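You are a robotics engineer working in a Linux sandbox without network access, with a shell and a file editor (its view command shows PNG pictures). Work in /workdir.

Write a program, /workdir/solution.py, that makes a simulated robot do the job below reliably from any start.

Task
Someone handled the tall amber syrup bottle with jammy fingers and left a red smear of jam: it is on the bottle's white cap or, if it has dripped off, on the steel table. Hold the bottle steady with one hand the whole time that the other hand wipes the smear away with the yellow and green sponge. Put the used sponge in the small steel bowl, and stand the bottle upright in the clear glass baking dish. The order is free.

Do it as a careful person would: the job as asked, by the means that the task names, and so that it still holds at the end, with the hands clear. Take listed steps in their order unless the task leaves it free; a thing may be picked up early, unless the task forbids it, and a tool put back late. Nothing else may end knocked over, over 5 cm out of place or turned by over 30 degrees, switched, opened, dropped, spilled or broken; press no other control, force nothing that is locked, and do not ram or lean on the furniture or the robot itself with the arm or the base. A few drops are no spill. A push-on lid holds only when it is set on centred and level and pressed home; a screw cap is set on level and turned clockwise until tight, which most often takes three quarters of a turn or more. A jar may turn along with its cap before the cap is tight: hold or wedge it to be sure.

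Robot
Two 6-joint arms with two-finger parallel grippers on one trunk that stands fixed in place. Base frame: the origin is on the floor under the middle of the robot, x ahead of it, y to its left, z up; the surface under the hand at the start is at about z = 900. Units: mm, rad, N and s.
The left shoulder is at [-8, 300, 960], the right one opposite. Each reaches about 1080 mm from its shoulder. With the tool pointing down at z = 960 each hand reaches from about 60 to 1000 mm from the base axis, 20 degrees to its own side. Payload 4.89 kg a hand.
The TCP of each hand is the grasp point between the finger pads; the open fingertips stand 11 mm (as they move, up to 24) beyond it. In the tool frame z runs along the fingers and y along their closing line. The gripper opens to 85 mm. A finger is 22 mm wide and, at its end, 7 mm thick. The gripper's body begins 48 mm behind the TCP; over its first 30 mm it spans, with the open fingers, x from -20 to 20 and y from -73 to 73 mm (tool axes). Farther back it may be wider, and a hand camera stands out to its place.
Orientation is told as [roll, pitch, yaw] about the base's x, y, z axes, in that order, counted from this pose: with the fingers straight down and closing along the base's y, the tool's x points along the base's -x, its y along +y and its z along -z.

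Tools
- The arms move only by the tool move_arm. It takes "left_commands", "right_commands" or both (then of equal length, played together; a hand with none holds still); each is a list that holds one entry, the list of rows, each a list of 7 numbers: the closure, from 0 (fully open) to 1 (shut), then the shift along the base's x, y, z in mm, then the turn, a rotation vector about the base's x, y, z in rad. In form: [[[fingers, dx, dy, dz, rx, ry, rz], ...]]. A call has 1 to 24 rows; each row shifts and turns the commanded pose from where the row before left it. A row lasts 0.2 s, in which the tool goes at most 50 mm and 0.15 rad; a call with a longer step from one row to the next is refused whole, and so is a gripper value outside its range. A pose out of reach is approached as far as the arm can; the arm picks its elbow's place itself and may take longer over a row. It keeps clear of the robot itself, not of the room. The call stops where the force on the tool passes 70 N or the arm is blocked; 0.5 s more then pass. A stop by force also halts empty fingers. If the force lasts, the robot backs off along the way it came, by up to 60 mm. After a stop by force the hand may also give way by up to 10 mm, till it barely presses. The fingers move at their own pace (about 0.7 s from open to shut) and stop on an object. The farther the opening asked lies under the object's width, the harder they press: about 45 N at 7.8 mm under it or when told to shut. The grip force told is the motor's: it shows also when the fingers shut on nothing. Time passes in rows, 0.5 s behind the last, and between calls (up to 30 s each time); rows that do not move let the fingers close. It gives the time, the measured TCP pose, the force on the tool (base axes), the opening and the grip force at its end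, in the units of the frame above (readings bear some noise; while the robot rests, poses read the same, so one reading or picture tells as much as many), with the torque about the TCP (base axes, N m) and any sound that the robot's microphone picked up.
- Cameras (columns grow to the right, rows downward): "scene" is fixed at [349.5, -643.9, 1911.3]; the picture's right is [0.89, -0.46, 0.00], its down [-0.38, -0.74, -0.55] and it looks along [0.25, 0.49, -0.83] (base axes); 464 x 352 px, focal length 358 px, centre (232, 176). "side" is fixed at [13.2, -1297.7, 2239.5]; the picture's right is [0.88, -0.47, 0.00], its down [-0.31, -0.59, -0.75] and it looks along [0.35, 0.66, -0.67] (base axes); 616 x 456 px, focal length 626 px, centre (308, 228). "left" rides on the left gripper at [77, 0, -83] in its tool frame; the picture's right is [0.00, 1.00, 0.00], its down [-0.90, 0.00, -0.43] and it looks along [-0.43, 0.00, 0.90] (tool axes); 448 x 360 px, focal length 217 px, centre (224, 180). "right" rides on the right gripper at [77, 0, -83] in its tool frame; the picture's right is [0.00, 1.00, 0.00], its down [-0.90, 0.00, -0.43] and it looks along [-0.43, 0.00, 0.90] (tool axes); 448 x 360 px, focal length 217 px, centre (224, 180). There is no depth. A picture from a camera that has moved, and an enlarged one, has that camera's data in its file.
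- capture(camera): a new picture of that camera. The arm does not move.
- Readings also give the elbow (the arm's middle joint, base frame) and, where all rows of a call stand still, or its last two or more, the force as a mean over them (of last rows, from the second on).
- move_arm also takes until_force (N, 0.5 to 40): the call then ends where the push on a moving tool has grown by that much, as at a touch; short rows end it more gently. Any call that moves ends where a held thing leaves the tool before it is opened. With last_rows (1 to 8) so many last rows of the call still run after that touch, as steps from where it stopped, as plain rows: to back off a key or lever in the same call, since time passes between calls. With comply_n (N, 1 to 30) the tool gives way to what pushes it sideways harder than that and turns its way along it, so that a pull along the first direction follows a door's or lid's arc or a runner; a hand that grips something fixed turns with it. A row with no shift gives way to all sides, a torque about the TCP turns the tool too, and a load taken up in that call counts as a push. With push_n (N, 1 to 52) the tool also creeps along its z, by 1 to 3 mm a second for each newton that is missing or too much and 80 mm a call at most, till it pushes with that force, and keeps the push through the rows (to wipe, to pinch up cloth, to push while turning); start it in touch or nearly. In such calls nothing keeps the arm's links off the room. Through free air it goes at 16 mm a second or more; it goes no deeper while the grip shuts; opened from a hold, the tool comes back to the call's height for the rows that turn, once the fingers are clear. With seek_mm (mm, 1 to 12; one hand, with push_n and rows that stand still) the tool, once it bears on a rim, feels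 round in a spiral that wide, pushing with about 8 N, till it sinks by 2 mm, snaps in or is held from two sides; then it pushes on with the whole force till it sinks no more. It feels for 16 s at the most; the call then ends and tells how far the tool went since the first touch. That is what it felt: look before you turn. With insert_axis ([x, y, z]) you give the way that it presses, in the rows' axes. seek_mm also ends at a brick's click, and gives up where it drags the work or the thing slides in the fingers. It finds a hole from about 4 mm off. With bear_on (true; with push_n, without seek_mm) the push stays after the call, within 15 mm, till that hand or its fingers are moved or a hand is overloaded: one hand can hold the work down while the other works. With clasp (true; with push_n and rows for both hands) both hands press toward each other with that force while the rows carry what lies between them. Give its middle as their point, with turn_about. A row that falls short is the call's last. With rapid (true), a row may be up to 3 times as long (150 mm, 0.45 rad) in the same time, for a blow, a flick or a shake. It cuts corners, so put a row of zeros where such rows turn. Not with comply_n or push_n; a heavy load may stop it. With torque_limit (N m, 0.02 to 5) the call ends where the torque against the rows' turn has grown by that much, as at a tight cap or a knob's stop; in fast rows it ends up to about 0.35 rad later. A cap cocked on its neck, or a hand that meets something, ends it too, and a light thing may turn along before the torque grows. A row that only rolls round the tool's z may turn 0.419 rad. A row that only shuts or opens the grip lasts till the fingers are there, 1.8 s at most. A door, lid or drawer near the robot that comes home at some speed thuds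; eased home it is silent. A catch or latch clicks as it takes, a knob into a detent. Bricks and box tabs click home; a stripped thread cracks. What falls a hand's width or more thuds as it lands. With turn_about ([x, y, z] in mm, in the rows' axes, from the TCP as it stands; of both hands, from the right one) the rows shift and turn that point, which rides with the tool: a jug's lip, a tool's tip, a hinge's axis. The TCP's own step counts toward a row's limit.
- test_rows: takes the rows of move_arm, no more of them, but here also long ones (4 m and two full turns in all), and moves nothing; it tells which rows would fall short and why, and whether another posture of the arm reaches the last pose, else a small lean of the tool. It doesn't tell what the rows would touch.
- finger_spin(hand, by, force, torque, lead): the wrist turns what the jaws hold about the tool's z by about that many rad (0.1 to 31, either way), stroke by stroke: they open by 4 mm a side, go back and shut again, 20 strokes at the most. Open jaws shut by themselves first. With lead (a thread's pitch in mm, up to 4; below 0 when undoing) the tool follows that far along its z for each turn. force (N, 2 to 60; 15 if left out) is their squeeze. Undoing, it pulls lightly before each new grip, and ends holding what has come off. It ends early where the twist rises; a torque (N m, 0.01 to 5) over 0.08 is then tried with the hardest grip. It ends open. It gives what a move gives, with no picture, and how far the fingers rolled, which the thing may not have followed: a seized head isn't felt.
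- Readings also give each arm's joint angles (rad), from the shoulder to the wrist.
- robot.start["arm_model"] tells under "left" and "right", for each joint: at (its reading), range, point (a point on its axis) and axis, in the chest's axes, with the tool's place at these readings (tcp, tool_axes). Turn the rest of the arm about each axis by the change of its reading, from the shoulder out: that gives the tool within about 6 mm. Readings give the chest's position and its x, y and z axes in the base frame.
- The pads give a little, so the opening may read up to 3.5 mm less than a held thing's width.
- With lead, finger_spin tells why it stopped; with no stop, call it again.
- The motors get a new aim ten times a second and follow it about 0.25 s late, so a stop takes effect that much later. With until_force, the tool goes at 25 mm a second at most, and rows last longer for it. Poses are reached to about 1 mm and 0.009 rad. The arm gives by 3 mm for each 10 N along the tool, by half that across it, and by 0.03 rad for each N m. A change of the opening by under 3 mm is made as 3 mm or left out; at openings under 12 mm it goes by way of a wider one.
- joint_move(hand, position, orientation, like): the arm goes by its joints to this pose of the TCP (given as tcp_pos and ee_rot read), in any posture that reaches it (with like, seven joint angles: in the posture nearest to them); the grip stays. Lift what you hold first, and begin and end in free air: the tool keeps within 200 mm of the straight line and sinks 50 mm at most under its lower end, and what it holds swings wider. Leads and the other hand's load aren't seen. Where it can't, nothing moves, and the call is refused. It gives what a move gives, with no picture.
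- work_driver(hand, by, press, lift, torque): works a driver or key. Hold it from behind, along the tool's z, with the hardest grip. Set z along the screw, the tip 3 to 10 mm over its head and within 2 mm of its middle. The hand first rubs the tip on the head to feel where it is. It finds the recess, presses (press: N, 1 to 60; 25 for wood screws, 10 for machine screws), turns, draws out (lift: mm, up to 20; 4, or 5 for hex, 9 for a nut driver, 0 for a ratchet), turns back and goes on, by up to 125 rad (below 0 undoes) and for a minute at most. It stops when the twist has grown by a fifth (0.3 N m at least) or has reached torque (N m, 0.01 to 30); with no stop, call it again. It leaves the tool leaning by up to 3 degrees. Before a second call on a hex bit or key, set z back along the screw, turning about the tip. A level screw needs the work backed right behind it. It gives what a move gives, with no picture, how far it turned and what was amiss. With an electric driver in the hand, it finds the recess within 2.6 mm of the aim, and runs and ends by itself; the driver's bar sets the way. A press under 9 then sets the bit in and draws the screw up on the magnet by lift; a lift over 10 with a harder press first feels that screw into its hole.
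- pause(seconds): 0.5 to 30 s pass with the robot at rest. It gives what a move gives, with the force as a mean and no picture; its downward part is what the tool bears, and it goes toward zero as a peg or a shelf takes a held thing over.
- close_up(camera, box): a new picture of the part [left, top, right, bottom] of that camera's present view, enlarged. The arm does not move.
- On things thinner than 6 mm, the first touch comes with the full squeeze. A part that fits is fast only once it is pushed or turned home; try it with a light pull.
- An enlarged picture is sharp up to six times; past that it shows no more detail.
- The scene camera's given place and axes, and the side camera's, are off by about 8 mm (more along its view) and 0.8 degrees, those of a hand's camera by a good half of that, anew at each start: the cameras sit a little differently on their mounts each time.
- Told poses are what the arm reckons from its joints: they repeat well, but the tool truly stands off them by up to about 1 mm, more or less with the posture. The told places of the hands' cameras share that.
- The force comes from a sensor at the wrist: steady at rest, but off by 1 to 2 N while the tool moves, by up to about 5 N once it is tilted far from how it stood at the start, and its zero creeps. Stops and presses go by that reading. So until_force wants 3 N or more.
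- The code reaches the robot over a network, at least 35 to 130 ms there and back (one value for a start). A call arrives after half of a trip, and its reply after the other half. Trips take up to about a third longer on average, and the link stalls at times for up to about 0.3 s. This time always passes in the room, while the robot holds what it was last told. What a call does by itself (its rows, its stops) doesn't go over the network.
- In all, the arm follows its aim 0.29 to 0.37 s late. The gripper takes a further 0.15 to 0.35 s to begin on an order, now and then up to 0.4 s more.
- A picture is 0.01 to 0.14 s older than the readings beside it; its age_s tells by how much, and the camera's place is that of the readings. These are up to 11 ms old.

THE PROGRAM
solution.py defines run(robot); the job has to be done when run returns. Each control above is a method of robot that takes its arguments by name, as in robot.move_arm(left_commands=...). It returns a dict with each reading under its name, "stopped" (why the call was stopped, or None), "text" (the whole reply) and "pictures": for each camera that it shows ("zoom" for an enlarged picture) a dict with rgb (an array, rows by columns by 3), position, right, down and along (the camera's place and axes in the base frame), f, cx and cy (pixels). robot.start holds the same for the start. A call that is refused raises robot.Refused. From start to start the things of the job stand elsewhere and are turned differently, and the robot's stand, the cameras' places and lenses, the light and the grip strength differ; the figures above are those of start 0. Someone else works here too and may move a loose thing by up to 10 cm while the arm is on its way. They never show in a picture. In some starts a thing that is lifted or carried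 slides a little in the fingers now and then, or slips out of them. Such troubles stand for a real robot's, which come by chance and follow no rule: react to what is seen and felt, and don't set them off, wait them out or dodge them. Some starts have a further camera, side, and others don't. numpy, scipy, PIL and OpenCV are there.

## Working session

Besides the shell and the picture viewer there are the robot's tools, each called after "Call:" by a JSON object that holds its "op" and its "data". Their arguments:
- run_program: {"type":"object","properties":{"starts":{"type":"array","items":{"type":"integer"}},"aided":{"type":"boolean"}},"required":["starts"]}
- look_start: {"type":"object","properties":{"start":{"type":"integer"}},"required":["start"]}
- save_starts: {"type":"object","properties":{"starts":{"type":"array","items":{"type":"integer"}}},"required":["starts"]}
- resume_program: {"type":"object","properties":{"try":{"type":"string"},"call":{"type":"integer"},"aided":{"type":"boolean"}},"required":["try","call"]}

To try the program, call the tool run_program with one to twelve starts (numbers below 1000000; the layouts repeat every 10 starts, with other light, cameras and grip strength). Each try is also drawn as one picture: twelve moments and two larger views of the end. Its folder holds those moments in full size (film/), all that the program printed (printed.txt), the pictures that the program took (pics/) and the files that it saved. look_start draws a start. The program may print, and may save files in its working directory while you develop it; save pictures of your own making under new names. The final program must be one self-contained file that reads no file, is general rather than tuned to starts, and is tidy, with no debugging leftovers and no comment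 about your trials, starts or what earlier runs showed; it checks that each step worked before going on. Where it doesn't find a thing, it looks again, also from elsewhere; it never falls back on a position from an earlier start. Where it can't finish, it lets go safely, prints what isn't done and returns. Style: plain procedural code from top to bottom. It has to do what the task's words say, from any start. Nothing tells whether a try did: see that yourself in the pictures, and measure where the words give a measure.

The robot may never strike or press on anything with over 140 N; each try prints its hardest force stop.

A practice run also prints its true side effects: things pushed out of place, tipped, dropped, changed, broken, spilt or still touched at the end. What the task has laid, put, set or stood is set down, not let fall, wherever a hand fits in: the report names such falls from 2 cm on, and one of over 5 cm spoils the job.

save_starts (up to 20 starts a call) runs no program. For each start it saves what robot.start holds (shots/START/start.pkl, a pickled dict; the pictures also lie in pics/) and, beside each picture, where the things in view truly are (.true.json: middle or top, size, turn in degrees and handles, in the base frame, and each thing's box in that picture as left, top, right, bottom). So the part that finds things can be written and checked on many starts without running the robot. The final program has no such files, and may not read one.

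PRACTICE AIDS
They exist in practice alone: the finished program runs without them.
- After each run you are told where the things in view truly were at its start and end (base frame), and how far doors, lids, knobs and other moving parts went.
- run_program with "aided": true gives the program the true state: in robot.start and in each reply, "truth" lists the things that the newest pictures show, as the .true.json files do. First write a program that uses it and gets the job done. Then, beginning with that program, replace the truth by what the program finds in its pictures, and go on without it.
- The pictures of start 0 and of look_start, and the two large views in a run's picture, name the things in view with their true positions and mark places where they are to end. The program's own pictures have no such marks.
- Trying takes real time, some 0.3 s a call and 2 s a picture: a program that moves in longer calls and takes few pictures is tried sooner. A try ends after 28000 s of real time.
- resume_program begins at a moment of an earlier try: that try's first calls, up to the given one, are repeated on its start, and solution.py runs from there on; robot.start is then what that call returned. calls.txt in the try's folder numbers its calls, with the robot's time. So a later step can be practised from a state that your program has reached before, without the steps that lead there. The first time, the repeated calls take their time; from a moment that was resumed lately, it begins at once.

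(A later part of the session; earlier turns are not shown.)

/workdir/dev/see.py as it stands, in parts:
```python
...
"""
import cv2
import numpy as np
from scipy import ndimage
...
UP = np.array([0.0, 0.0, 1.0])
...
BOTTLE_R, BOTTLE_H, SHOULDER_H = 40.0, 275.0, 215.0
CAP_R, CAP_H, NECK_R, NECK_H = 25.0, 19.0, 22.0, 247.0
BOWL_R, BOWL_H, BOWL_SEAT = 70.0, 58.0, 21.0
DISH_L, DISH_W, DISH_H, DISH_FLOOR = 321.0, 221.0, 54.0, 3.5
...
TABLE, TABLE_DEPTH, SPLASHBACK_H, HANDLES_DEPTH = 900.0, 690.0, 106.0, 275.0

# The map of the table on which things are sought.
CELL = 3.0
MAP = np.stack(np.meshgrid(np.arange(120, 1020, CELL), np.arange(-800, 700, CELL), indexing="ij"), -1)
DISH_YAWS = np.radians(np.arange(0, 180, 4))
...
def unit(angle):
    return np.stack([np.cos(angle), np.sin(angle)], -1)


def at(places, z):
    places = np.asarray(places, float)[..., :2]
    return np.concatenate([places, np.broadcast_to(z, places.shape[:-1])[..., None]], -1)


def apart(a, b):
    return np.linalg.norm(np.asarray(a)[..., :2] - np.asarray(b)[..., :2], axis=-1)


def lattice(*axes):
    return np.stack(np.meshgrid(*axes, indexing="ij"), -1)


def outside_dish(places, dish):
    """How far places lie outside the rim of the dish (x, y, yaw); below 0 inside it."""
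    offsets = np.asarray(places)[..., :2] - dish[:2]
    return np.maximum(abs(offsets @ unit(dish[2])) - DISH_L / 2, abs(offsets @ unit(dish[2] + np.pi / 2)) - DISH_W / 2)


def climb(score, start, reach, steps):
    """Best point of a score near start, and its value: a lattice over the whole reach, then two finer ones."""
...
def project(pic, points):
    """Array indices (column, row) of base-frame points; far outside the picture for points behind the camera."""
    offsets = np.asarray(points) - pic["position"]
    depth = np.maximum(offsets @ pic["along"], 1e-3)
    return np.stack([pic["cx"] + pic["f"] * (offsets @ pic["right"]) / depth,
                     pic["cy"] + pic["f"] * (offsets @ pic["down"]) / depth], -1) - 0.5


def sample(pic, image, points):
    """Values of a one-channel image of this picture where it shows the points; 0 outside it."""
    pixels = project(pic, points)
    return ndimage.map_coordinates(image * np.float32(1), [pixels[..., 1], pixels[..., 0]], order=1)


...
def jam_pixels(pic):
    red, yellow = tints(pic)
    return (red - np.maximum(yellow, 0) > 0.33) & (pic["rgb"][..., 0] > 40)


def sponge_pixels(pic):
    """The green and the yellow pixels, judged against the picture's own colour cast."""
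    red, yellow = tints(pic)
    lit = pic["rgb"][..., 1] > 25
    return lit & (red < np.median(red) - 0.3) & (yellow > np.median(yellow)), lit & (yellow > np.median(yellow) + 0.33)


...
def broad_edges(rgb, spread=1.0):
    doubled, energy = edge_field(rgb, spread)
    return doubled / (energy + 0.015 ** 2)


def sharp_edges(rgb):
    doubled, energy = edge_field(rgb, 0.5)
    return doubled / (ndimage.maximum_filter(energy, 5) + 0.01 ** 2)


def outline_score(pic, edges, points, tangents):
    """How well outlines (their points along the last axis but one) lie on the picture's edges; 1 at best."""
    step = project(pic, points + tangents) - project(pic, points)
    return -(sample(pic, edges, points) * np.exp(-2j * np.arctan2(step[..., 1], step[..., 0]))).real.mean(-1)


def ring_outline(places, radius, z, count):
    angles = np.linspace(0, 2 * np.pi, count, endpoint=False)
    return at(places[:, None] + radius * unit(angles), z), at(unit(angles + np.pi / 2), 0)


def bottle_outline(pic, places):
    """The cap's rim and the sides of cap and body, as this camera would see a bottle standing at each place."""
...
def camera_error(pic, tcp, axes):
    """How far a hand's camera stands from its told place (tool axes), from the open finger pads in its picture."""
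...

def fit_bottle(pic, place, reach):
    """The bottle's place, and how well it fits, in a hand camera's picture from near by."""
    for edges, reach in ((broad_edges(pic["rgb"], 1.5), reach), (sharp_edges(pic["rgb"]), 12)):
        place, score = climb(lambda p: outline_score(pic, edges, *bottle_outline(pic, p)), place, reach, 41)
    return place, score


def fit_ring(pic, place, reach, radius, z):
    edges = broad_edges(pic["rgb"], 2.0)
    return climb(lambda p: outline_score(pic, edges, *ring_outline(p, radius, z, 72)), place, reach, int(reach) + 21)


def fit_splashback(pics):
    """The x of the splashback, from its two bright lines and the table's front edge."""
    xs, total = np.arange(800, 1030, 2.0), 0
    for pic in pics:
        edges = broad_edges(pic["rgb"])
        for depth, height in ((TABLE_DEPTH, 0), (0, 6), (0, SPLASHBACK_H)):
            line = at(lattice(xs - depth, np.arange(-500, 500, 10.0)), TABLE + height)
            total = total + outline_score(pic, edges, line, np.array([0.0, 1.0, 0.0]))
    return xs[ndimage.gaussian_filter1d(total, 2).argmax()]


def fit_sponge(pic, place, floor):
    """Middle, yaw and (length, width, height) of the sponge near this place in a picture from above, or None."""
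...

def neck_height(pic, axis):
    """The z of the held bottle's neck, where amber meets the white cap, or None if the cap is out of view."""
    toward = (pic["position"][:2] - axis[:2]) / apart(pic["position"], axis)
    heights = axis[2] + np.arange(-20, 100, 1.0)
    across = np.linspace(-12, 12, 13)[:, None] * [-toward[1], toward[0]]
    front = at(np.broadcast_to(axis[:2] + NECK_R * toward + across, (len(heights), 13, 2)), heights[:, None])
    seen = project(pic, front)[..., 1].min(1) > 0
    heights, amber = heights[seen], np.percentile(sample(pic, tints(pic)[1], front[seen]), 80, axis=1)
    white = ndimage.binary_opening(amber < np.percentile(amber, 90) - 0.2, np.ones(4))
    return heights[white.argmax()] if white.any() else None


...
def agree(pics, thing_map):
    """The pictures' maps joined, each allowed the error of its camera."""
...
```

View /workdir/dev/o.png

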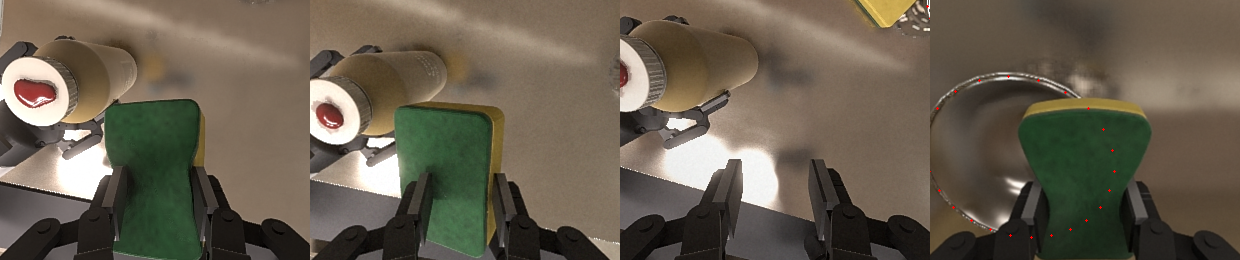

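```bash
cd /workdir/dev; python3 - <<'E'
s=open('see.py').read()
s=s.replace('import cv2\n','from types import SimpleNamespace\n\nimport cv2\n',1)
s=s.replace("CAP_R, CAP_H, NECK_R, NECK_H = 25.0, 19.0, 22.0, 247.0","CAP_R, CAP_H = 25.0, 19.0").replace("70.0, 58.0, 21.0","71.0, 58.0, 21.0")
s=s.replace('''# The map of the table''','''# The arms: where they stand, the wrist's distance behind the TCP and its offset from the plane of the arm.
BASES = {"left": np.array([60.0, 420.0]), "right": np.array([60.0, -420.0])}
TOOL_LENGTH, WRIST_OFFSET, CAMERA_OFFSET, WIDE_OPEN = 242.0, 127.0, 77.0, 85.0
TOOL_DOWN = np.diag([-1.0, 1.0, -1.0])

# How the hands work.
LOW_Z = TABLE + 115       # the right hand passes over the bowl and under the cabinet
HIGH_Z = TABLE + 350      # either hand passes over the bottle
VIEW_Z = TABLE + 445
GRIP_H, STANDOFF, CARRY_H = 167.0, 150.0, 85.0
SPONGE_SINK = 8.0         # the shutting fingers carry the sponge this far along
WIPE_FORCE = 6.0

# The map of the table''')
a=s.index('def fit_ring');b=s.index('def fit_splashback')
s=s[:a]+'''def fit_cap(pic, place):
    edges = broad_edges(pic["rgb"], 2.0)
    return climb(lambda p: outline_score(pic, edges, *ring_outline(p, CAP_R, TABLE + BOTTLE_H, 72)), place, 15, 31)


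def fit_bowl(pic, place):
    """The bowl's place in a picture from just above it, or None. The hand and the sponge may hide half of the rim."""
    brightness = pic["rgb"].max(2)
    hidden = sponge_pixels(pic)[0] | (brightness < 0.5 * np.median(brightness[:len(brightness) // 3]))
    edges = broad_edges(pic["rgb"], 1.5) * ~ndimage.maximum_filter(ndimage.minimum_filter(hidden, 9), 33)

    def best_half(places):
        points, tangents = ring_outline(places, BOWL_R, TABLE + BOWL_H, 96)
        arcs = outline_score(pic, edges, points.reshape(-1, 12, 8, 3), tangents.reshape(12, 8, 3))
        return np.sort(arcs, 1)[:, 6:].mean(1)

    place, score = climb(best_half, place, 120, 81)
    return place if score > 0.53 else None


'''+s[b:]
s=s.replace('''def fit_bottle(pic, place, reach):
    """The bottle's place, and how well it fits, in a hand camera's picture from near by."""
    for edges, reach in ((broad_edges(pic["rgb"], 1.5), reach), (sharp_edges(pic["rgb"]), 12)):
        place, score = climb(lambda p: outline_score(pic, edges, *bottle_outline(pic, p)), place, reach, 41)
    return place, score
''','''def fit_bottle(pic, place):
    """The place of the upright bottle in a hand camera's picture from near by, or None."""
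    for edges, reach, steps in ((broad_edges(pic["rgb"], 1.5), 130, 91), (sharp_edges(pic["rgb"]), 12, 41)):
        place, score = climb(lambda p: outline_score(pic, edges, *bottle_outline(pic, p)), place, reach, steps)
    return place if score > 0.25 else None
''')
s=s.replace('''def neck_height(pic, axis):
    """The z of the held bottle's neck, where amber meets the white cap, or None if the cap is out of view."""''','''def cap_edge_z(pic, axis):
    """The z where the held bottle's amber meets its white cap, or None while that is above the picture."""''').replace("NECK_R * toward","CAP_R * toward")
s+='''

def locate(job, name, pics):
    """Where the pictures show this thing on the table, or None. The dish comes with its yaw."""
    thing_map, least, radius = {"bottle": (bottle_map, 0.65, 35), "dish": (dish_map, 0.5, 95),
                                "bowl": (bowl_map, 0.45, 55), "sponge": (sponge_map, 0.55, 15)}[name]
    possible = (MAP[..., 0] > job.wall - TABLE_DEPTH) & (MAP[..., 0] < job.wall - radius)
    if name == "bowl":
        possible &= (outside_dish(MAP, job.dish) > 40) & (apart(MAP, job.bottle) > 85)
    scores = agree(pics, thing_map) * possible
    if scores.max() < least:
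        return None
    *turn, row, column = np.unravel_index(scores.argmax(), scores.shape)
    return np.r_[MAP[row, column], DISH_YAWS[turn]]


def jam_on_cap(job, pics):
    around = at(job.bottle + lattice(*[np.arange(-40, 41, 2.0)] * 2), TABLE + BOTTLE_H)
    return any(sample(pic, jam_pixels(pic), around).sum() > 10 for pic in pics if pic["on_hand"])


def jam_on_table(job, pics, witnesses):
    """The places on the table where so many pictures show jam; what lies behind the cap doesn't count."""
    votes, red = 0, False
    for pic in pics:
        eye = pic["position"]
        at_cap_height = eye[:2] + (MAP - eye[:2]) * (eye[2] - TABLE - BOTTLE_H) / (eye[2] - TABLE)
        seen = (sample(pic, jam_pixels(pic), at(MAP, TABLE + 3)) > 0.3) & (apart(at_cap_height, job.bottle) > 50)
        votes, red = votes + ndimage.maximum_filter(seen, 7 if pic["on_hand"] else 15), red | seen
    on_table = (MAP[..., 0] > job.wall - TABLE_DEPTH) & (MAP[..., 0] < job.wall - 20) & (abs(MAP[..., 1]) < 430)
    return MAP[red & on_table & (votes >= witnesses)]


# ---------------------------------------------------------------- moving the arms

def tcp(job, hand):
    return np.array(job.reading[hand + "_tcp_pos"])


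def tool_axes(job, hand):
    return Rotation.from_euler("xyz", job.reading[hand + "_ee_rot"]).as_matrix() @ TOOL_DOWN


def swing_limit(job):
    """How far an arm may swing outward before its shoulder meets the table's edge."""
    return np.arcsin(np.clip((job.wall - TABLE_DEPTH - 135) / 138, 0.05, 0.8))


def down_axes(job, place, yaw, tilt=0.0):
    """The right tool pointing down, tilted toward its yaw, and leant as far as the swing limit demands."""
    axes = Rotation.from_euler("yz", [-tilt, yaw]).as_matrix() @ TOOL_DOWN
    inward = at(unit(np.pi / 2 - swing_limit(job)), 0)
    needed = (WRIST_OFFSET - (place[:2] - BASES["right"]) @ inward[:2]) / TOOL_LENGTH
    lean = max(0.0, np.arcsin(np.clip(needed, -1, 1)) + np.arcsin(axes[:, 2] @ inward))
    if lean > 0.9:
        raise RuntimeError("the right arm can't swing out that far")
    return Rotation.from_rotvec(lean * np.cross(UP, inward)).as_matrix() @ axes


def level_axes(heading):
    """The left tool pointing along this heading and a little down, with its camera on top."""
    return Rotation.from_euler("yz", [np.pi / 2 - 0.1, heading + np.pi]).as_matrix() @ TOOL_DOWN


def left_heading(job, place):
    """The heading along which the left hand can go in to a bottle at this place and back out, or None."""
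    headings = np.radians(np.arange(-70, 31, 2.0))
    wrists = place[:2] - (TOOL_LENGTH + np.array([0, STANDOFF]))[:, None, None] * unit(headings)
    out, radii = wrists - BASES["left"], apart(wrists, BASES["left"])
    swings = np.arctan2(out[..., 1], out[..., 0]) + np.arcsin(WRIST_OFFSET / np.maximum(radii, WRIST_OFFSET))
    fits = ((radii > 200) & (radii < 750) & (swings < swing_limit(job)) & (abs(headings - swings) < 1.1)
            & (wrists[..., 0] > 70) & (wrists[..., 1] > -60)).all(0)
    straight = np.arctan2(*(place[:2] - BASES["left"])[::-1])
    return min(headings[fits], key=lambda h: abs(h - straight), default=None)


def send(job, hand, steps, **options):
    """Play these shifts and turns. Gives why they ended early, or None."""
    for first in range(0, len(steps), 24):
        rows = [[job.closure[hand], *map(float, step)] for step in steps[first:first + 24]]
        job.reading = job.robot.move_arm(**{hand + "_commands": [rows]}, **options)
        if job.reading["stopped"]:
            return job.reading["stopped"]
    return None


def glide(job, hand, goal, axes=None, pace=25.0, **options):
    """Go straight to a pose at pace mm a row. Gives why the move ended early, or None."""
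    now, shift = tool_axes(job, hand), goal - tcp(job, hand)
    turn = np.zeros(3) if axes is None else Rotation.from_matrix(axes @ now.T).as_rotvec()
    if hand == "right" and axes is not None:
        yaw_change = np.arctan2(-axes[0, 1], axes[1, 1]) - np.arctan2(-now[0, 1], now[1, 1])
        if abs(yaw_change) > 2 and yaw_change * turn[2] < 0:  # the short way round would pass the last joint's end
            turn *= 1 - 2 * np.pi / np.linalg.norm(turn)
    count = int(np.ceil(max(np.linalg.norm(shift) / pace, np.linalg.norm(turn) / 0.13, 1)))
    return send(job, hand, np.tile(np.r_[shift, turn] / count, (count, 1)), **options)


def move(job, hand, goal, axes=None, pace=25.0):
    """A move through free air, which has to arrive. It goes on if it was only ended by losing what the hand held."""
    stopped = glide(job, hand, goal, axes, pace)
    if stopped and "left the tool" in stopped:
        stopped = glide(job, hand, goal, axes, pace)
    if stopped or np.linalg.norm(tcp(job, hand) - goal) > 12:
        raise RuntimeError(f"the {hand} hand didn't get to {np.round(goal)}: {stopped or 'out of reach'}")


def settle(job):
    job.reading = job.robot.pause(seconds=0.5)


def set_opening(job, hand, opening):
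    job.closure[hand] = float(1 - opening / WIDE_OPEN)
    send(job, hand, np.zeros((3, 6)))


def holds(job, hand):
    return job.closure[hand] > 0.4 and job.reading[hand + "_grasp_force"] > 1.5 and job.reading[hand + "_opening"] > 8


def lane_y(bottle):
    """To the right of this line the right hand can move and turn freely."""
    return min(bottle[1] - 230, -150)


def travel(job, goal, yaw, tilt=0.0):
    """Bring the right hand to a low or high pose: up and down only before the cabinet, and round the bottle when low."""
    here, lane = tcp(job, "right"), lane_y(job.bottle)
    high = [p[2] > TABLE + BOTTLE_H for p in (here, goal)]
    if not all(high) and (any(high) or apart(here, goal) > 40 or abs(yaw - job.yaw) > 0.6):
        if here[1] > lane + 10:
            move(job, "right", np.array([here[0], lane, here[2]]))
        way = []
        if any(high):
            low = here if high[1] else goal
            column = [np.clip(low[0], 380, job.wall - HANDLES_DEPTH - 110), min(max(low[1], -300), lane)]
            move(job, "right", at(column, here[2]), down_axes(job, np.array(column), job.yaw))
            way.append(at(column, goal[2]))
        if goal[1] > lane + 10:
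            way.append(np.array([goal[0], lane, goal[2]]))
        for point in way:
            move(job, "right", point, down_axes(job, point, yaw, tilt))
    move(job, "right", goal, down_axes(job, goal, yaw, tilt))
    job.yaw = yaw


def room_for_hand(job, place, yaw, bottle, heading):
    """Seen from above: the least gap of the low right hand, coming from its lane, to the left arm and the splashback."""
    wrist = bottle - TOOL_LENGTH * unit(heading)
    out = wrist - BASES["left"]
    swing = np.arctan2(out[1], out[0]) + np.arcsin(min(WRIST_OFFSET / np.linalg.norm(out), 1))
    forearm = wrist + WRIST_OFFSET * unit(swing + np.pi / 2)
    left = [(bottle - back * unit(heading), r) for back, r in ((0, 45), (50, 73), (120, 50), (180, 50), (250, 55))]
    left += [((wrist + forearm) / 2, 55), (forearm, 60), (forearm - 100 * unit(swing), 50)]
    out = place - BASES["right"]
    swing = np.arctan2(out[1], out[0]) - np.arcsin(min(WRIST_OFFSET / np.linalg.norm(out), 1))
    lowest = [(48 * unit(yaw + np.pi / 2), 25), (-48 * unit(yaw + np.pi / 2), 25), (-85 * unit(yaw), 30)]
    higher = [(np.zeros(2), 50), (40 * unit(yaw), 28), (-110 * unit(swing), 50)]
    way = np.linspace([place[0], min(place[1], lane_y(bottle))], place, 12)
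    return min([apart(way + offset, middle).min() - r - other for offset, r in lowest + higher for middle, other in left]
               + [job.wall - place[0] - offset[0] - r + 10 for offset, r in lowest])


# ---------------------------------------------------------------- looking

def placed(job, camera, pic):
    """The picture with the place of a hand's camera put right."""
    if camera not in BASES:
        return dict(pic, on_hand=False)
    return dict(pic, on_hand=True, position=pic["position"] + tool_axes(job, camera) @ job.camera_error[camera])


def look(job, camera, calibrate=False):
    if camera in BASES:
        settle(job)
    pic = job.robot.capture(camera=camera)["pictures"][camera]
    if calibrate:
        job.camera_error[camera] = camera_error(pic, tcp(job, camera), tool_axes(job, camera))
    return placed(job, camera, pic)


def look_closely(job, camera, point, radius):
    """An enlarged picture of what lies within this radius of the point."""
    pic = look(job, camera)
    size = np.array(pic["rgb"].shape[1::-1])
    half = np.minimum(size / size[1] * pic["f"] * radius / np.linalg.norm(point - pic["position"]), size / 2)
    middle = np.clip(project(pic, point), half, size - half)
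    box = np.r_[middle - half, middle + half].astype(int).tolist()
    return placed(job, camera, job.robot.close_up(camera=camera, box=box)["pictures"]["zoom"])


def look_toward(job, target, y):
    """Pictures from the fixed cameras and from the right hand, held high at this y and aimed at the target."""
    place = np.array([job.wall - 500, y])
    yaw = np.clip(np.arctan2(*(target[:2] - place + [100, 0])[::-1]), -1.1, 1.1)
    tilt = np.arctan2((target[:2] - place) @ unit(yaw) + 100, VIEW_Z - TABLE - 40)
    if not holds(job, "right"):  # with a sponge in the hand only the top of the picture is free
        tilt -= 0.4
    travel(job, at(place, VIEW_Z), yaw, np.clip(tilt, 0, 0.8))
    return [look(job, camera) for camera in ["right"] + job.fixed_cameras]


def views(job, near=None):
    """(Target, y) for look_toward: first round the place where a thing was last seen, then all over the table."""
    everywhere = [(np.array([job.wall - depth, y]), stand) for depth, y, stand in
                  ((250, -250, -300), (300, 150, -100), (400, -450, -200), (580, -100, -250))]
    if near is None:
        return everywhere
    return [(near, y) for y in sorted((-100, -300), key=lambda y: abs(y - near[1]))] + everywhere


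def search(job, name, near=None):
    for target, y in views(job, near):
        place = locate(job, name, look_toward(job, target, y))
        if place is not None:
            return place
    raise RuntimeError(f"the {name} wasn't found")


def survey(job):
    """Look over the table with both hands; find the furniture and the things, and calibrate the hands' cameras."""
    for hand, y in (("left", 210), ("right", -230)):
        move(job, hand, np.array([380, y, VIEW_Z]), Rotation.from_euler("y", -0.3).as_matrix() @ TOOL_DOWN, 40)
    pics = [look(job, hand, calibrate=True) for hand in BASES]
    job.wall = fit_splashback(pics + [job.robot.start["pictures"][hand] for hand in BASES])
    pics += [look(job, camera) for camera in job.fixed_cameras]
    for name in ("bottle", "dish", "bowl", "sponge"):
        place = locate(job, name, pics)
        setattr(job, name, search(job, name) if place is None else place)
    job.table_jam = jam_on_table(job, pics, 2)
    job.cap_jam = jam_on_cap(job, pics)


# ---------------------------------------------------------------- the bottle

def line_up(job, back, z):
    return at(job.bottle - back * unit(job.heading), z), level_axes(job.heading)


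def withdraw_left(job):
    """Open the left hand, draw it straight back from the bottle and raise it."""
    set_opening(job, "left", WIDE_OPEN)
    settle(job)
    here = tcp(job, "left")
    back = np.clip(STANDOFF - (job.bottle - here[:2]) @ unit(job.heading), 0, STANDOFF)
    move(job, "left", here - at(back * unit(job.heading), 0), pace=12)
    move(job, "left", at(tcp(job, "left"), HIGH_Z))


def approach_bottle(job):
    """Bring the open fingers round the bottle, looking on the way. False if it isn't where it was thought to be."""
    grip_z = TABLE + GRIP_H
    for back, z in ((STANDOFF, HIGH_Z), (STANDOFF, grip_z), (70, grip_z)):
        if z == HIGH_Z:
            move(job, "left", *line_up(job, back, z))
        elif glide(job, "left", *line_up(job, back, z), until_force=8):
            return False
        place = fit_bottle(look(job, "left", calibrate=True), job.bottle)
        if place is None or apart(place, job.bottle) > 20:
            return False
        job.bottle = place
    for back in (55, 28, 0):  # the fingers have 2.5 mm to spare, so the line is put right at each stage
        if glide(job, "left", *line_up(job, back, grip_z), pace=5, until_force=5):
            return False
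        settle(job)
    return True


def take_bottle(job):
    if job.heading is None:  # turn the wrist over, so that it stays above the level tool
        job.heading = -0.35
        angles = Rotation.from_matrix(level_axes(job.heading) @ TOOL_DOWN).as_euler("xyz")
        job.reading = job.robot.joint_move(hand="left", position=[420, 190, HIGH_Z + 50], orientation=angles.tolist(),
                                           like=[0.1, -0.4, 0, 1.8, -0.2, -1.3, 0])
    for _ in range(5):
        heading = left_heading(job, job.bottle)
        if heading is None:
            raise RuntimeError("the left hand can't get at the bottle")
        job.heading = heading
        if approach_bottle(job):
            set_opening(job, "left", 0)
            if holds(job, "left") and abs(job.reading["left_opening"] - 2 * BOTTLE_R) < 5:
                return
        withdraw_left(job)
        place = fit_bottle(look(job, "left"), job.bottle)
        job.bottle = search(job, "bottle", job.bottle) if place is None else place
    raise RuntimeError("the bottle couldn't be gripped")


def bottle_slide(job):
    """How far the bottle has slid down in the fingers."""
    edge = cap_edge_z(look(job, "left"), tcp(job, "left"))
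    return 0.0 if edge is None else max(0.0, tcp(job, "left")[2] + BOTTLE_H - CAP_H - GRIP_H - edge)


def can_stand(job, places):
    """Whether the bottle would stand flat there: well inside the dish, or on the free table."""
    beyond = outside_dish(places, job.dish)
    free = (beyond > BOTTLE_R + 8) & (apart(places, job.bowl) > BOWL_R + 50) & (apart(places, job.sponge) > 100)
    return (beyond < -BOTTLE_R - 30) | free


def lower_bottle(job, slide):
    """Lower the bottle till it bears on something. Gives how high above the table its foot then is."""
    glide(job, "left", at(tcp(job, "left"), TABLE + GRIP_H - 10), pace=4.5, until_force=7)
    job.bottle = tcp(job, "left")[:2]
    return tcp(job, "left")[2] - GRIP_H - max(slide, bottle_slide(job)) - TABLE


def carry_bottle(job, goal):
    """Carry the bottle to above the goal in short legs, watching it in the fingers. Gives how far it has slid."""
    for _ in range(40):
        slide, here = bottle_slide(job), tcp(job, "left")
        job.bottle = here[:2]
        within_dish = max(outside_dish(np.array([here[:2], goal]), job.dish)) < -BOTTLE_R - 15
        height = TABLE + GRIP_H + slide + (20 if within_dish else CARRY_H)
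        landed = here[2] - GRIP_H - slide < TABLE + 10
        if not holds(job, "left") or slide > 25 and (landed or can_stand(job, here) and apart(here, goal) > 5):
            if not landed:
                lower_bottle(job, slide)
            withdraw_left(job)
            take_bottle(job)
        elif here[2] < height - 6:
            glide(job, "left", at(here, min(height, here[2] + 45)), level_axes(job.heading), pace=12)
        elif apart(here, goal) > 5:
            share = 1 / np.ceil(apart(here, goal) / 70)
            job.heading += share * (left_heading(job, goal) - job.heading)
            step = at(share * (goal - here[:2]), 0)
            if glide(job, "left", here + step, level_axes(job.heading), pace=5, until_force=5):
                glide(job, "left", tcp(job, "left") - 6 * step / np.linalg.norm(step))
        else:
            return slide
    raise RuntimeError("the bottle couldn't be carried")


def shift_bottle(job, suits):
    """Stand the bottle on the nearest free place that suits(place, heading), and keep hold of it."""
    places = lattice(np.arange(job.wall - TABLE_DEPTH + 110, job.wall - 100, 25), np.arange(-150, 400, 25.0)).reshape(-1, 2)
    places = places[can_stand(job, places) & (outside_dish(places, job.dish) > BOTTLE_R + 25)
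                    & ((places[:, 0] < job.wall - 330) | (places[:, 1] < 200))]
    for place in sorted([*places, job.dish[:2]], key=lambda p: apart(p, job.bottle)):
        heading = left_heading(job, place)
        if heading is not None and (apart(job.table_jam, place) > BOTTLE_R + 20).all() and suits(place, heading):
            look_toward(job, place, -300)
            if lower_bottle(job, carry_bottle(job, place)) < 18:
                if bottle_slide(job) > 25:
                    withdraw_left(job)
                    take_bottle(job)
                return
            carry_bottle(job, place)
            job.dish = search(job, "dish", job.dish)
    raise RuntimeError("there is no free place for the bottle")


def make_room(job, place, yaws, reaches=(0,)):
    """The yaw at which the right hand has room at this place and so far ahead of it. If need be the bottle gives way."""
    def gaps(bottle, heading):
        return np.array([min(room_for_hand(job, place + reach * unit(yaw), yaw, bottle, heading) for reach in reaches)
                         for yaw in yaws])

    if holds(job, "left") and gaps(job.bottle, job.heading).max() < 5:
        shift_bottle(job, lambda bottle, heading: gaps(bottle, heading).max() > 15)
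    return yaws[np.minimum(gaps(job.bottle, job.heading), 30).argmax()]


def stand_bottle(job):
    for _ in range(6):
        look_toward(job, job.dish, -230)
        if not holds(job, "left"):
            take_bottle(job)
        goal = job.dish[:2]
        if left_heading(job, goal) is None:
            raise RuntimeError("the left hand can't get at the dish")
        carry_bottle(job, goal)
        job.dish = search(job, "dish", job.dish)
        if outside_dish(goal, job.dish) > -BOTTLE_R - 45 or lower_bottle(job, carry_bottle(job, goal)) > 18:
            continue
        withdraw_left(job)
        pic = look(job, "left")
        place = fit_bottle(pic, job.bottle)
        job.bottle = search(job, "bottle", job.bottle) if place is None else place
        dish = locate(job, "dish", [pic] + [look(job, camera) for camera in ["right"] + job.fixed_cameras])
        job.dish = search(job, "dish", job.dish) if dish is None else dish
        if outside_dish(job.bottle, job.dish) < -BOTTLE_R - 5:
            return
    raise RuntimeError("the bottle didn't come to stand in the dish")


# ---------------------------------------------------------------- the sponge

def take_sponge(job):
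    yaw = None
    for _ in range(12):
        if yaw is None:
            yaws = [0.0, 0.8, -0.8, 1.6, -1.6]
        else:
            yaws = sorted([y for y in yaw % np.pi - [0, np.pi] if abs(y) < 2.4], key=abs)
        travel(job, at(job.sponge, LOW_Z), make_room(job, job.sponge, yaws))
        if job.reading["right_opening"] < 70:
            set_opening(job, "right", WIDE_OPEN)
        in_bowl = apart(job.sponge, job.bowl) < 45
        floor = TABLE + (BOWL_SEAT if in_bowl else 0)
        seen = fit_sponge(look(job, "right"), job.sponge, floor)
        if seen is None:
            job.sponge, yaw = search(job, "sponge", job.sponge), None
            continue
        (job.sponge, yaw, (_, width, height)), here = seen, tcp(job, "right")
        twist = (yaw - job.yaw + np.pi / 2) % np.pi - np.pi / 2
        if apart(job.sponge, here) > 12 or abs(twist) > 0.15:
            continue
        travel(job, at(job.sponge, LOW_Z), job.yaw + twist)
        set_opening(job, "right", width + (12 if in_bowl else 20))
        axes = tool_axes(job, "right")
        grip = at(job.sponge, floor + max(height - 2, 24 + 45 * abs(axes[2, 1])))
        glide(job, "right", grip, pace=5, until_force=6)
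        if tcp(job, "right")[2] < grip[2] + 5:
            job.hang = tcp(job, "right")[2] - floor + SPONGE_SINK
            job.tilt, job.sponge_width = np.arcsin(axes[:2, 2] @ unit(job.yaw)), width
            set_opening(job, "right", 0.67 * width)
        move(job, "right", at(job.sponge, LOW_Z), pace=15)
        if holds(job, "right"):
            return
    raise RuntimeError("the sponge couldn't be gripped")


def circles(radius, sink=0.0):
    """Rows for three small circles that begin and end in their middle."""
    way = np.vstack([[0, 0], radius * unit(np.linspace(0, 6 * np.pi, 22)), [0, 0]])
    return np.pad(at(np.diff(way, axis=0), -sink / (len(way) - 1)), ((0, 0), (0, 3)))


def scrub(job, spot):
    """Wipe round this point. The sponge comes down slowly, so that it takes the jam up and doesn't squeeze it out."""
    if not holds(job, "left"):
        raise RuntimeError("the bottle isn't held")
    clear_z = tcp(job, "right")[2]
    move(job, "right", at(spot, clear_z), down_axes(job, spot, job.yaw, job.tilt))
    touched = not holds(job, "right") or glide(job, "right", spot + (job.hang + 15) * UP, pace=5, until_force=4)
    while not touched and holds(job, "right") and tcp(job, "right")[2] > spot[2] + job.hang - 8:
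        touched = send(job, "right", circles(3, sink=3), until_force=3)
    for radius in (3, 6, 10, 10):
        if not holds(job, "right") or send(job, "right", circles(radius), push_n=WIPE_FORCE):
            break
    move(job, "right", at(tcp(job, "right"), clear_z), pace=15)


def cap_dirt(job):
    """The middle of the cap and the places on it that aren't white, from the right hand's camera above it."""
    pic = look_closely(job, "right", at(job.bottle, TABLE + BOTTLE_H), 55)
    middle, score = fit_cap(pic, job.bottle)
    if score < 0.4:
        raise RuntimeError("the cap can't be seen")
    places = middle + lattice(*[np.arange(-CAP_R, CAP_R, 0.5)] * 2)
    places = places[apart(places, middle) < CAP_R - 3.5]
    green = sample(pic, cv2.GaussianBlur(pic["rgb"][..., 1], (0, 0), 1.5), at(places, TABLE + BOTTLE_H))
    return middle, places[green < 0.85 * np.percentile(green, 75)]


def wipe_cap(job):
    furthest = job.wall - HANDLES_DEPTH - 70
    wipes = 0
    for _ in range(10):
        if not holds(job, "right"):
            take_sponge(job)
        if job.bottle[0] > furthest or job.bottle[1] > 200:
            shift_bottle(job, lambda place, _: place[0] < furthest - 15 and place[1] < 150)
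        travel(job, at(job.bottle - [0, CAMERA_OFFSET], HIGH_Z + max(job.hang - 38, 0)), -np.pi / 2)
        middle, dirt = cap_dirt(job)
        if len(dirt) < 4 and (wipes or len(job.table_jam)):
            return
        if holds(job, "right"):
            aim = middle if not wipes or len(dirt) < 4 else (middle + dirt[apart(dirt, middle).argmax()]) / 2
            scrub(job, at(aim, TABLE + BOTTLE_H))
            wipes += holds(job, "right")
        if not holds(job, "right"):
            job.sponge = search(job, "sponge", tcp(job, "right"))
    raise RuntimeError("jam is left on the cap")


def wipe_table(job):
    """Look at each place where jam was seen, wipe what is there and look again, till none is left."""
    for _ in range(14):
        if not len(job.table_jam):
            return
        if not holds(job, "right"):
            take_sponge(job)
        spot = job.table_jam[apart(job.table_jam, np.median(job.table_jam, 0)).argmin()]
        yaw = make_room(job, spot, [0.0, -0.8, -1.6, 0.8, 1.6], (-10, CAMERA_OFFSET))
        travel(job, at(spot + CAMERA_OFFSET * unit(yaw), LOW_Z), yaw)
        seen = jam_on_table(job, [look(job, "right")], 1)
        job.table_jam = np.vstack([job.table_jam[apart(job.table_jam, spot) > 45], seen[apart(seen, spot) < 90]])
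        near = seen[apart(seen, spot) < 35]
        if len(near) and holds(job, "right"):
            aim = (near.min(0) + near.max(0)) / 2
            if room_for_hand(job, aim, yaw, job.bottle, job.heading) < 5:
                aim = spot
            scrub(job, at(aim, TABLE))
        if not holds(job, "right"):
            job.sponge = search(job, "sponge", spot)
    raise RuntimeError("jam is left on the table")


def find_smear(job):
    """With the bottle held, see where the jam is. If it shows nowhere, look from elsewhere and move the bottle aside."""
    first_place = job.bottle
    for moved in (False, True):
        if moved:
            shift_bottle(job, lambda place, _: place[1] > first_place[1] + 180)
        for target, y in [(first_place, -230)] + views(job, first_place):
            pics = look_toward(job, target, y)
            job.cap_jam |= jam_on_cap(job, pics)
            seen = jam_on_table(job, pics, 2) if job.cap_jam else jam_on_table(job, pics[:1], 1)
            job.table_jam = np.vstack([job.table_jam, seen])
            if job.cap_jam or len(job.table_jam):
                return
    raise RuntimeError("the smear wasn't found")


def wipe_smear(job):
    take_bottle(job)
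    find_smear(job)
    if job.cap_jam:
        wipe_cap(job)
    wipe_table(job)


def lay_sponge(job, floor):
    """Lower the sponge till it bears on something, let it go and raise the hand."""
    here = tcp(job, "right")
    glide(job, "right", at(here, floor + job.hang - 14), pace=4, until_force=3)
    set_opening(job, "right", job.sponge_width + 12)
    move(job, "right", here, pace=15)
    job.sponge = here[:2]


def stow_sponge(job):
    for _ in range(10):
        if not holds(job, "right"):
            job.sponge = search(job, "sponge", tcp(job, "right"))
            take_sponge(job)
        leaning = down_axes(job, job.bowl, 0)[2, 2] > -0.99
        yaws = [1.3, 0.6, 0.0] if leaning else [0.0, 0.8, -0.8, 1.6, -1.6]
        travel(job, at(job.bowl, LOW_Z), make_room(job, job.bowl, yaws), job.tilt)
        place = fit_bowl(look(job, "right"), job.bowl)
        job.bowl = search(job, "bowl", job.bowl) if place is None else place
        if place is None or apart(place, tcp(job, "right")) > 10 or not holds(job, "right"):
            continue
        travel(job, at(job.bowl - (job.hang - 16) * tool_axes(job, "right")[:2, 2], LOW_Z), job.yaw, job.tilt)
        lay_sponge(job, TABLE + BOWL_SEAT)
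        pic = look(job, "right")
        seen, place = fit_sponge(pic, job.bowl, TABLE + BOWL_SEAT), fit_bowl(pic, job.bowl)
        job.bowl = search(job, "bowl", job.bowl) if place is None else place
        job.sponge = search(job, "sponge", job.bowl) if seen is None else seen[0]
        if apart(job.sponge, job.bowl) < 35:
            return
    raise RuntimeError("the sponge didn't come to lie in the bowl")


# ---------------------------------------------------------------- the job

def let_go_of_sponge(job):
    if holds(job, "right"):
        places = lattice(np.arange(400, 600, 50.0), lane_y(job.bottle) - np.arange(0, 150, 50.0)).reshape(-1, 2)
        travel(job, at(places[np.minimum(apart(places, job.bowl), 160).argmax()], LOW_Z), 0.0, job.tilt)
        lay_sponge(job, TABLE)


def let_go_of_bottle(job):
    if holds(job, "left"):
        lower_bottle(job, 0.0)
        withdraw_left(job)


def attempt(job, step, aim):
    try:
        step(job)
    except (RuntimeError, job.robot.Refused) as trouble:
        print(f"Not done: {aim} ({trouble}).")
        return False
    return True


def run(robot):
    job = SimpleNamespace(robot=robot, reading=robot.start, closure={"left": 0.0, "right": 0.0}, camera_error={},
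                          fixed_cameras=[c for c in robot.start["pictures"] if c not in BASES],
                          bottle=np.zeros(2), heading=None, yaw=0.0)
    if not attempt(job, survey, "the whole job"):
        return
    done = [attempt(job, wipe_smear, "wiping the smear away"), attempt(job, stow_sponge, "putting the sponge in the bowl")]
    attempt(job, let_go_of_sponge, "laying the sponge down")
    done.append(attempt(job, stand_bottle, "standing the bottle in the dish"))
    attempt(job, let_go_of_bottle, "setting the bottle down")
    if all(done):
        print("Done: the smear is wiped away, the sponge lies in the bowl and the bottle stands in the dish.")
'''
open('main.py','w').write(s)
E
cat > wrap.py <<'E'


# ======== development wrapper ========
import sys, pickle, traceback
_run = run
class _Proxy:
    def __init__(s, r):
        s.r=r; s.start=r.start; s.Refused=r.Refused; s.txt=[]; s.log=[]; s.T={}; s.st=r.start; s.k=set(r.start); s.truth(r.start,'start')
        for c,p in r.start['pictures'].items(): s.log.append(('start',c,p,dict(s.T),s.light()))
    def light(s): return {k:v for k,v in s.st.items() if k not in('pictures','text','arm_model')}
    def truth(s,r,tag):
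        for t in r.get('truth') or []:
            n=t['name'].split()[-1]
            if n in s.T and np.linalg.norm(np.subtract(s.T[n]['centre'],t['centre']))>1.5:
                h={'sponge':'right','bottle':'left'}.get(n);rel=np.subtract(t['centre'],s.st[h+'_tcp_pos']) if h else [999]
                s.txt.append(f"   * {n} -> {t['centre']} {t.get('tilt','')}"+(f" rel {np.round(rel).astype(int).tolist()}" if np.linalg.norm(rel)<150 else ''))
            s.T[n]=t
    def __getattr__(s,name):
        def f(**k):
            fs=[x.name for x in traceback.extract_stack()[:-1]];fs=fs[fs.index('attempt')+1:] if 'attempt' in fs else fs[-1:]
            fs=[x for x in fs if x not in('send','glide','move','look','settle')];tag=fs[-1] if fs else '?'
            _before(s,name,k,fs)
            r=getattr(s.r,name)(**k)
            _after(s,name,k,fs,r)
            if 'time_s' in r:
                s.st=r
                extra=[(a,r[a]) for a in r if a not in s.k and not any(w in a for w in('allow','mean','stopped','so far'))]
                if name!='pause' or extra:
                    h=k.get('hand') or ('left' if 'left_commands' in k else 'right')
                    s.txt.append(' '.join(map(str,[r['time_s'],tag,h[0],(r['stopped'] or '-')[:110],*[r[h+a] for a in['_tcp_pos','_contact_force','_opening','_grasp_force']],extra])))
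            for c,p in r.get('pictures',{}).items():
                s.truth(r,tag); s.log.append((tag,k['camera'] if c!='zoom' else 'zoom',p,dict(s.T),s.light()))
            return r
        return f
def _before(s,name,k,fs): pass
def _after(s,name,k,fs,r): pass
def _trace(p,name):
    g=globals();fn=g[name]
    def f(*a,**k):
        r=fn(*a,**k)
        o=(r[0],len(r[1])) if name=='cap_dirt' else (len(r),r.mean(0) if len(r) else '') if name=='jam_on_table' else r
        with np.printoptions(precision=1,suppress=True,legacy='1.25'): p.txt.append(f"   > {name} {a[1] if name=='locate' else ''} {round(o,2) if isinstance(o,float) else o}".replace('array',''))
        return r
    g[name]=f
def run(robot):
    p=_Proxy(robot)
    for n in 'locate fit_bottle fit_bowl fit_sponge fit_splashback bottle_slide cap_dirt jam_on_table jam_on_cap make_room lower_bottle sponge_shift'.split():
        if n in globals(): _trace(p,n)
    _setup(p)
    try: _run(p)
    finally:
        pickle.dump(p.log,open('log.pkl','wb')); open('log.txt','w').write('\n'.join(p.txt)+'\n')
def _setup(p): pass
E
cat > build.sh <<'E'
# usage: build.sh [extra files]  -> dev build with logging wrapper
cd /workdir/dev; cat main.py wrap.py "$@" > ../solution.py; python3 -m py_compile ../solution.py
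E
echo "from main import *" > see.py; sh build.sh; df -h /workdir | tail -1; du -sh ../runs
```

```text
/dev/vda        252G  1.9G   80G   3% /
387M	../runs
```

Call:
{"op": "run_program", "data": {"starts": [2,7,9], "aided": true}}

```text
start 2: the program ran to its end; ended at 314 s after 171 calls; force stops 0; side effects: none; picture: runs/008_start2/film.png
truly, at the start (base frame, mm): corn syrup bottle middle [529.0, 8.0, 1037.0], turned 58.0 degrees; bench sponge middle [598.0, -391.0, 916.0]; prep bowl middle [744.0, -435.0, 930.0], turned -109.0 degrees; glass baking dish middle [746.0, 258.0, 928.0], turned -97.0 degrees
truly, at the end (base frame, mm): corn syrup bottle middle [751.0, 250.0, 1040.0], turned 85.0 degrees; bench sponge middle [744.0, -434.0, 938.0]; prep bowl middle [744.0, -435.0, 930.0], turned -109.0 degrees; glass baking dish middle [746.0, 258.0, 928.0], turned -97.0 degrees; coffee filter pack middle [785.0, 535.0, 964.0], turned 0.0 degrees
truly, parts that move: wall cabinet right door turns from 0 (shut) to 100 (open) degrees: 0 at the start, 0 to 0 on the way, 0 at the end
Done: the smear is wiped away, the sponge lies in the bowl and the bottle stands in the dish.

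start 7: the program ran to its end; ended at 268 s after 135 calls; force stops 0; side effects: none; picture: runs/008_start7/film.png
truly, at the start (base frame, mm): corn syrup bottle middle [540.0, 50.0, 1037.0], turned -90.0 degrees; bench sponge middle [562.0, -88.0, 916.0]; prep bowl middle [766.0, -270.0, 930.0], turned 47.0 degrees; glass baking dish middle [764.0, 192.0, 928.0], turned -95.0 degrees
truly, at the end (base frame, mm): corn syrup bottle middle [748.0, 196.0, 1040.0], turned -70.0 degrees; bench sponge middle [765.0, -269.0, 938.0]; prep bowl middle [766.0, -270.0, 930.0], turned 47.0 degrees; glass baking dish middle [764.0, 192.0, 928.0], turned -95.0 degrees
truly, parts that move: wall cabinet right door turns from 0 (shut) to 100 (open) degrees: 0 at the start, 0 to 0 on the way, 0 at the end
Done: the smear is wiped away, the sponge lies in the bowl and the bottle stands in the dish.

start 9: the program ran to its end; ended at 324 s after 176 calls; force stops 0; side effects: none; picture: runs/008_start9/film.png
truly, at the start (base frame, mm): corn syrup bottle middle [478.0, -14.0, 1037.0], turned 34.0 degrees; bench sponge middle [490.0, -166.0, 916.0]; prep bowl middle [535.0, -495.0, 930.0], turned 49.0 degrees; glass baking dish middle [635.0, 232.0, 928.0], turned -158.0 degrees
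truly, at the end (base frame, mm): corn syrup bottle middle [629.0, 224.0, 1040.0], turned 63.0 degrees; bench sponge middle [402.0, -244.0, 916.0]; prep bowl middle [535.0, -495.0, 930.0], turned 49.0 degrees; glass baking dish middle [635.0, 232.0, 928.0], turned -159.0 degrees
truly, parts that move: wall cabinet right door turns from 0 (shut) to 100 (open) degrees: 0 at the start, 0 to 0 on the way, 0 at the end
Not done: putting the sponge in the bowl (the right hand didn't get to [ 543. -500. 1015.]: stopped in row 9 (right hand): the arm was blocked (upper arm on something outside); the commanded pose is now the measured one).
```

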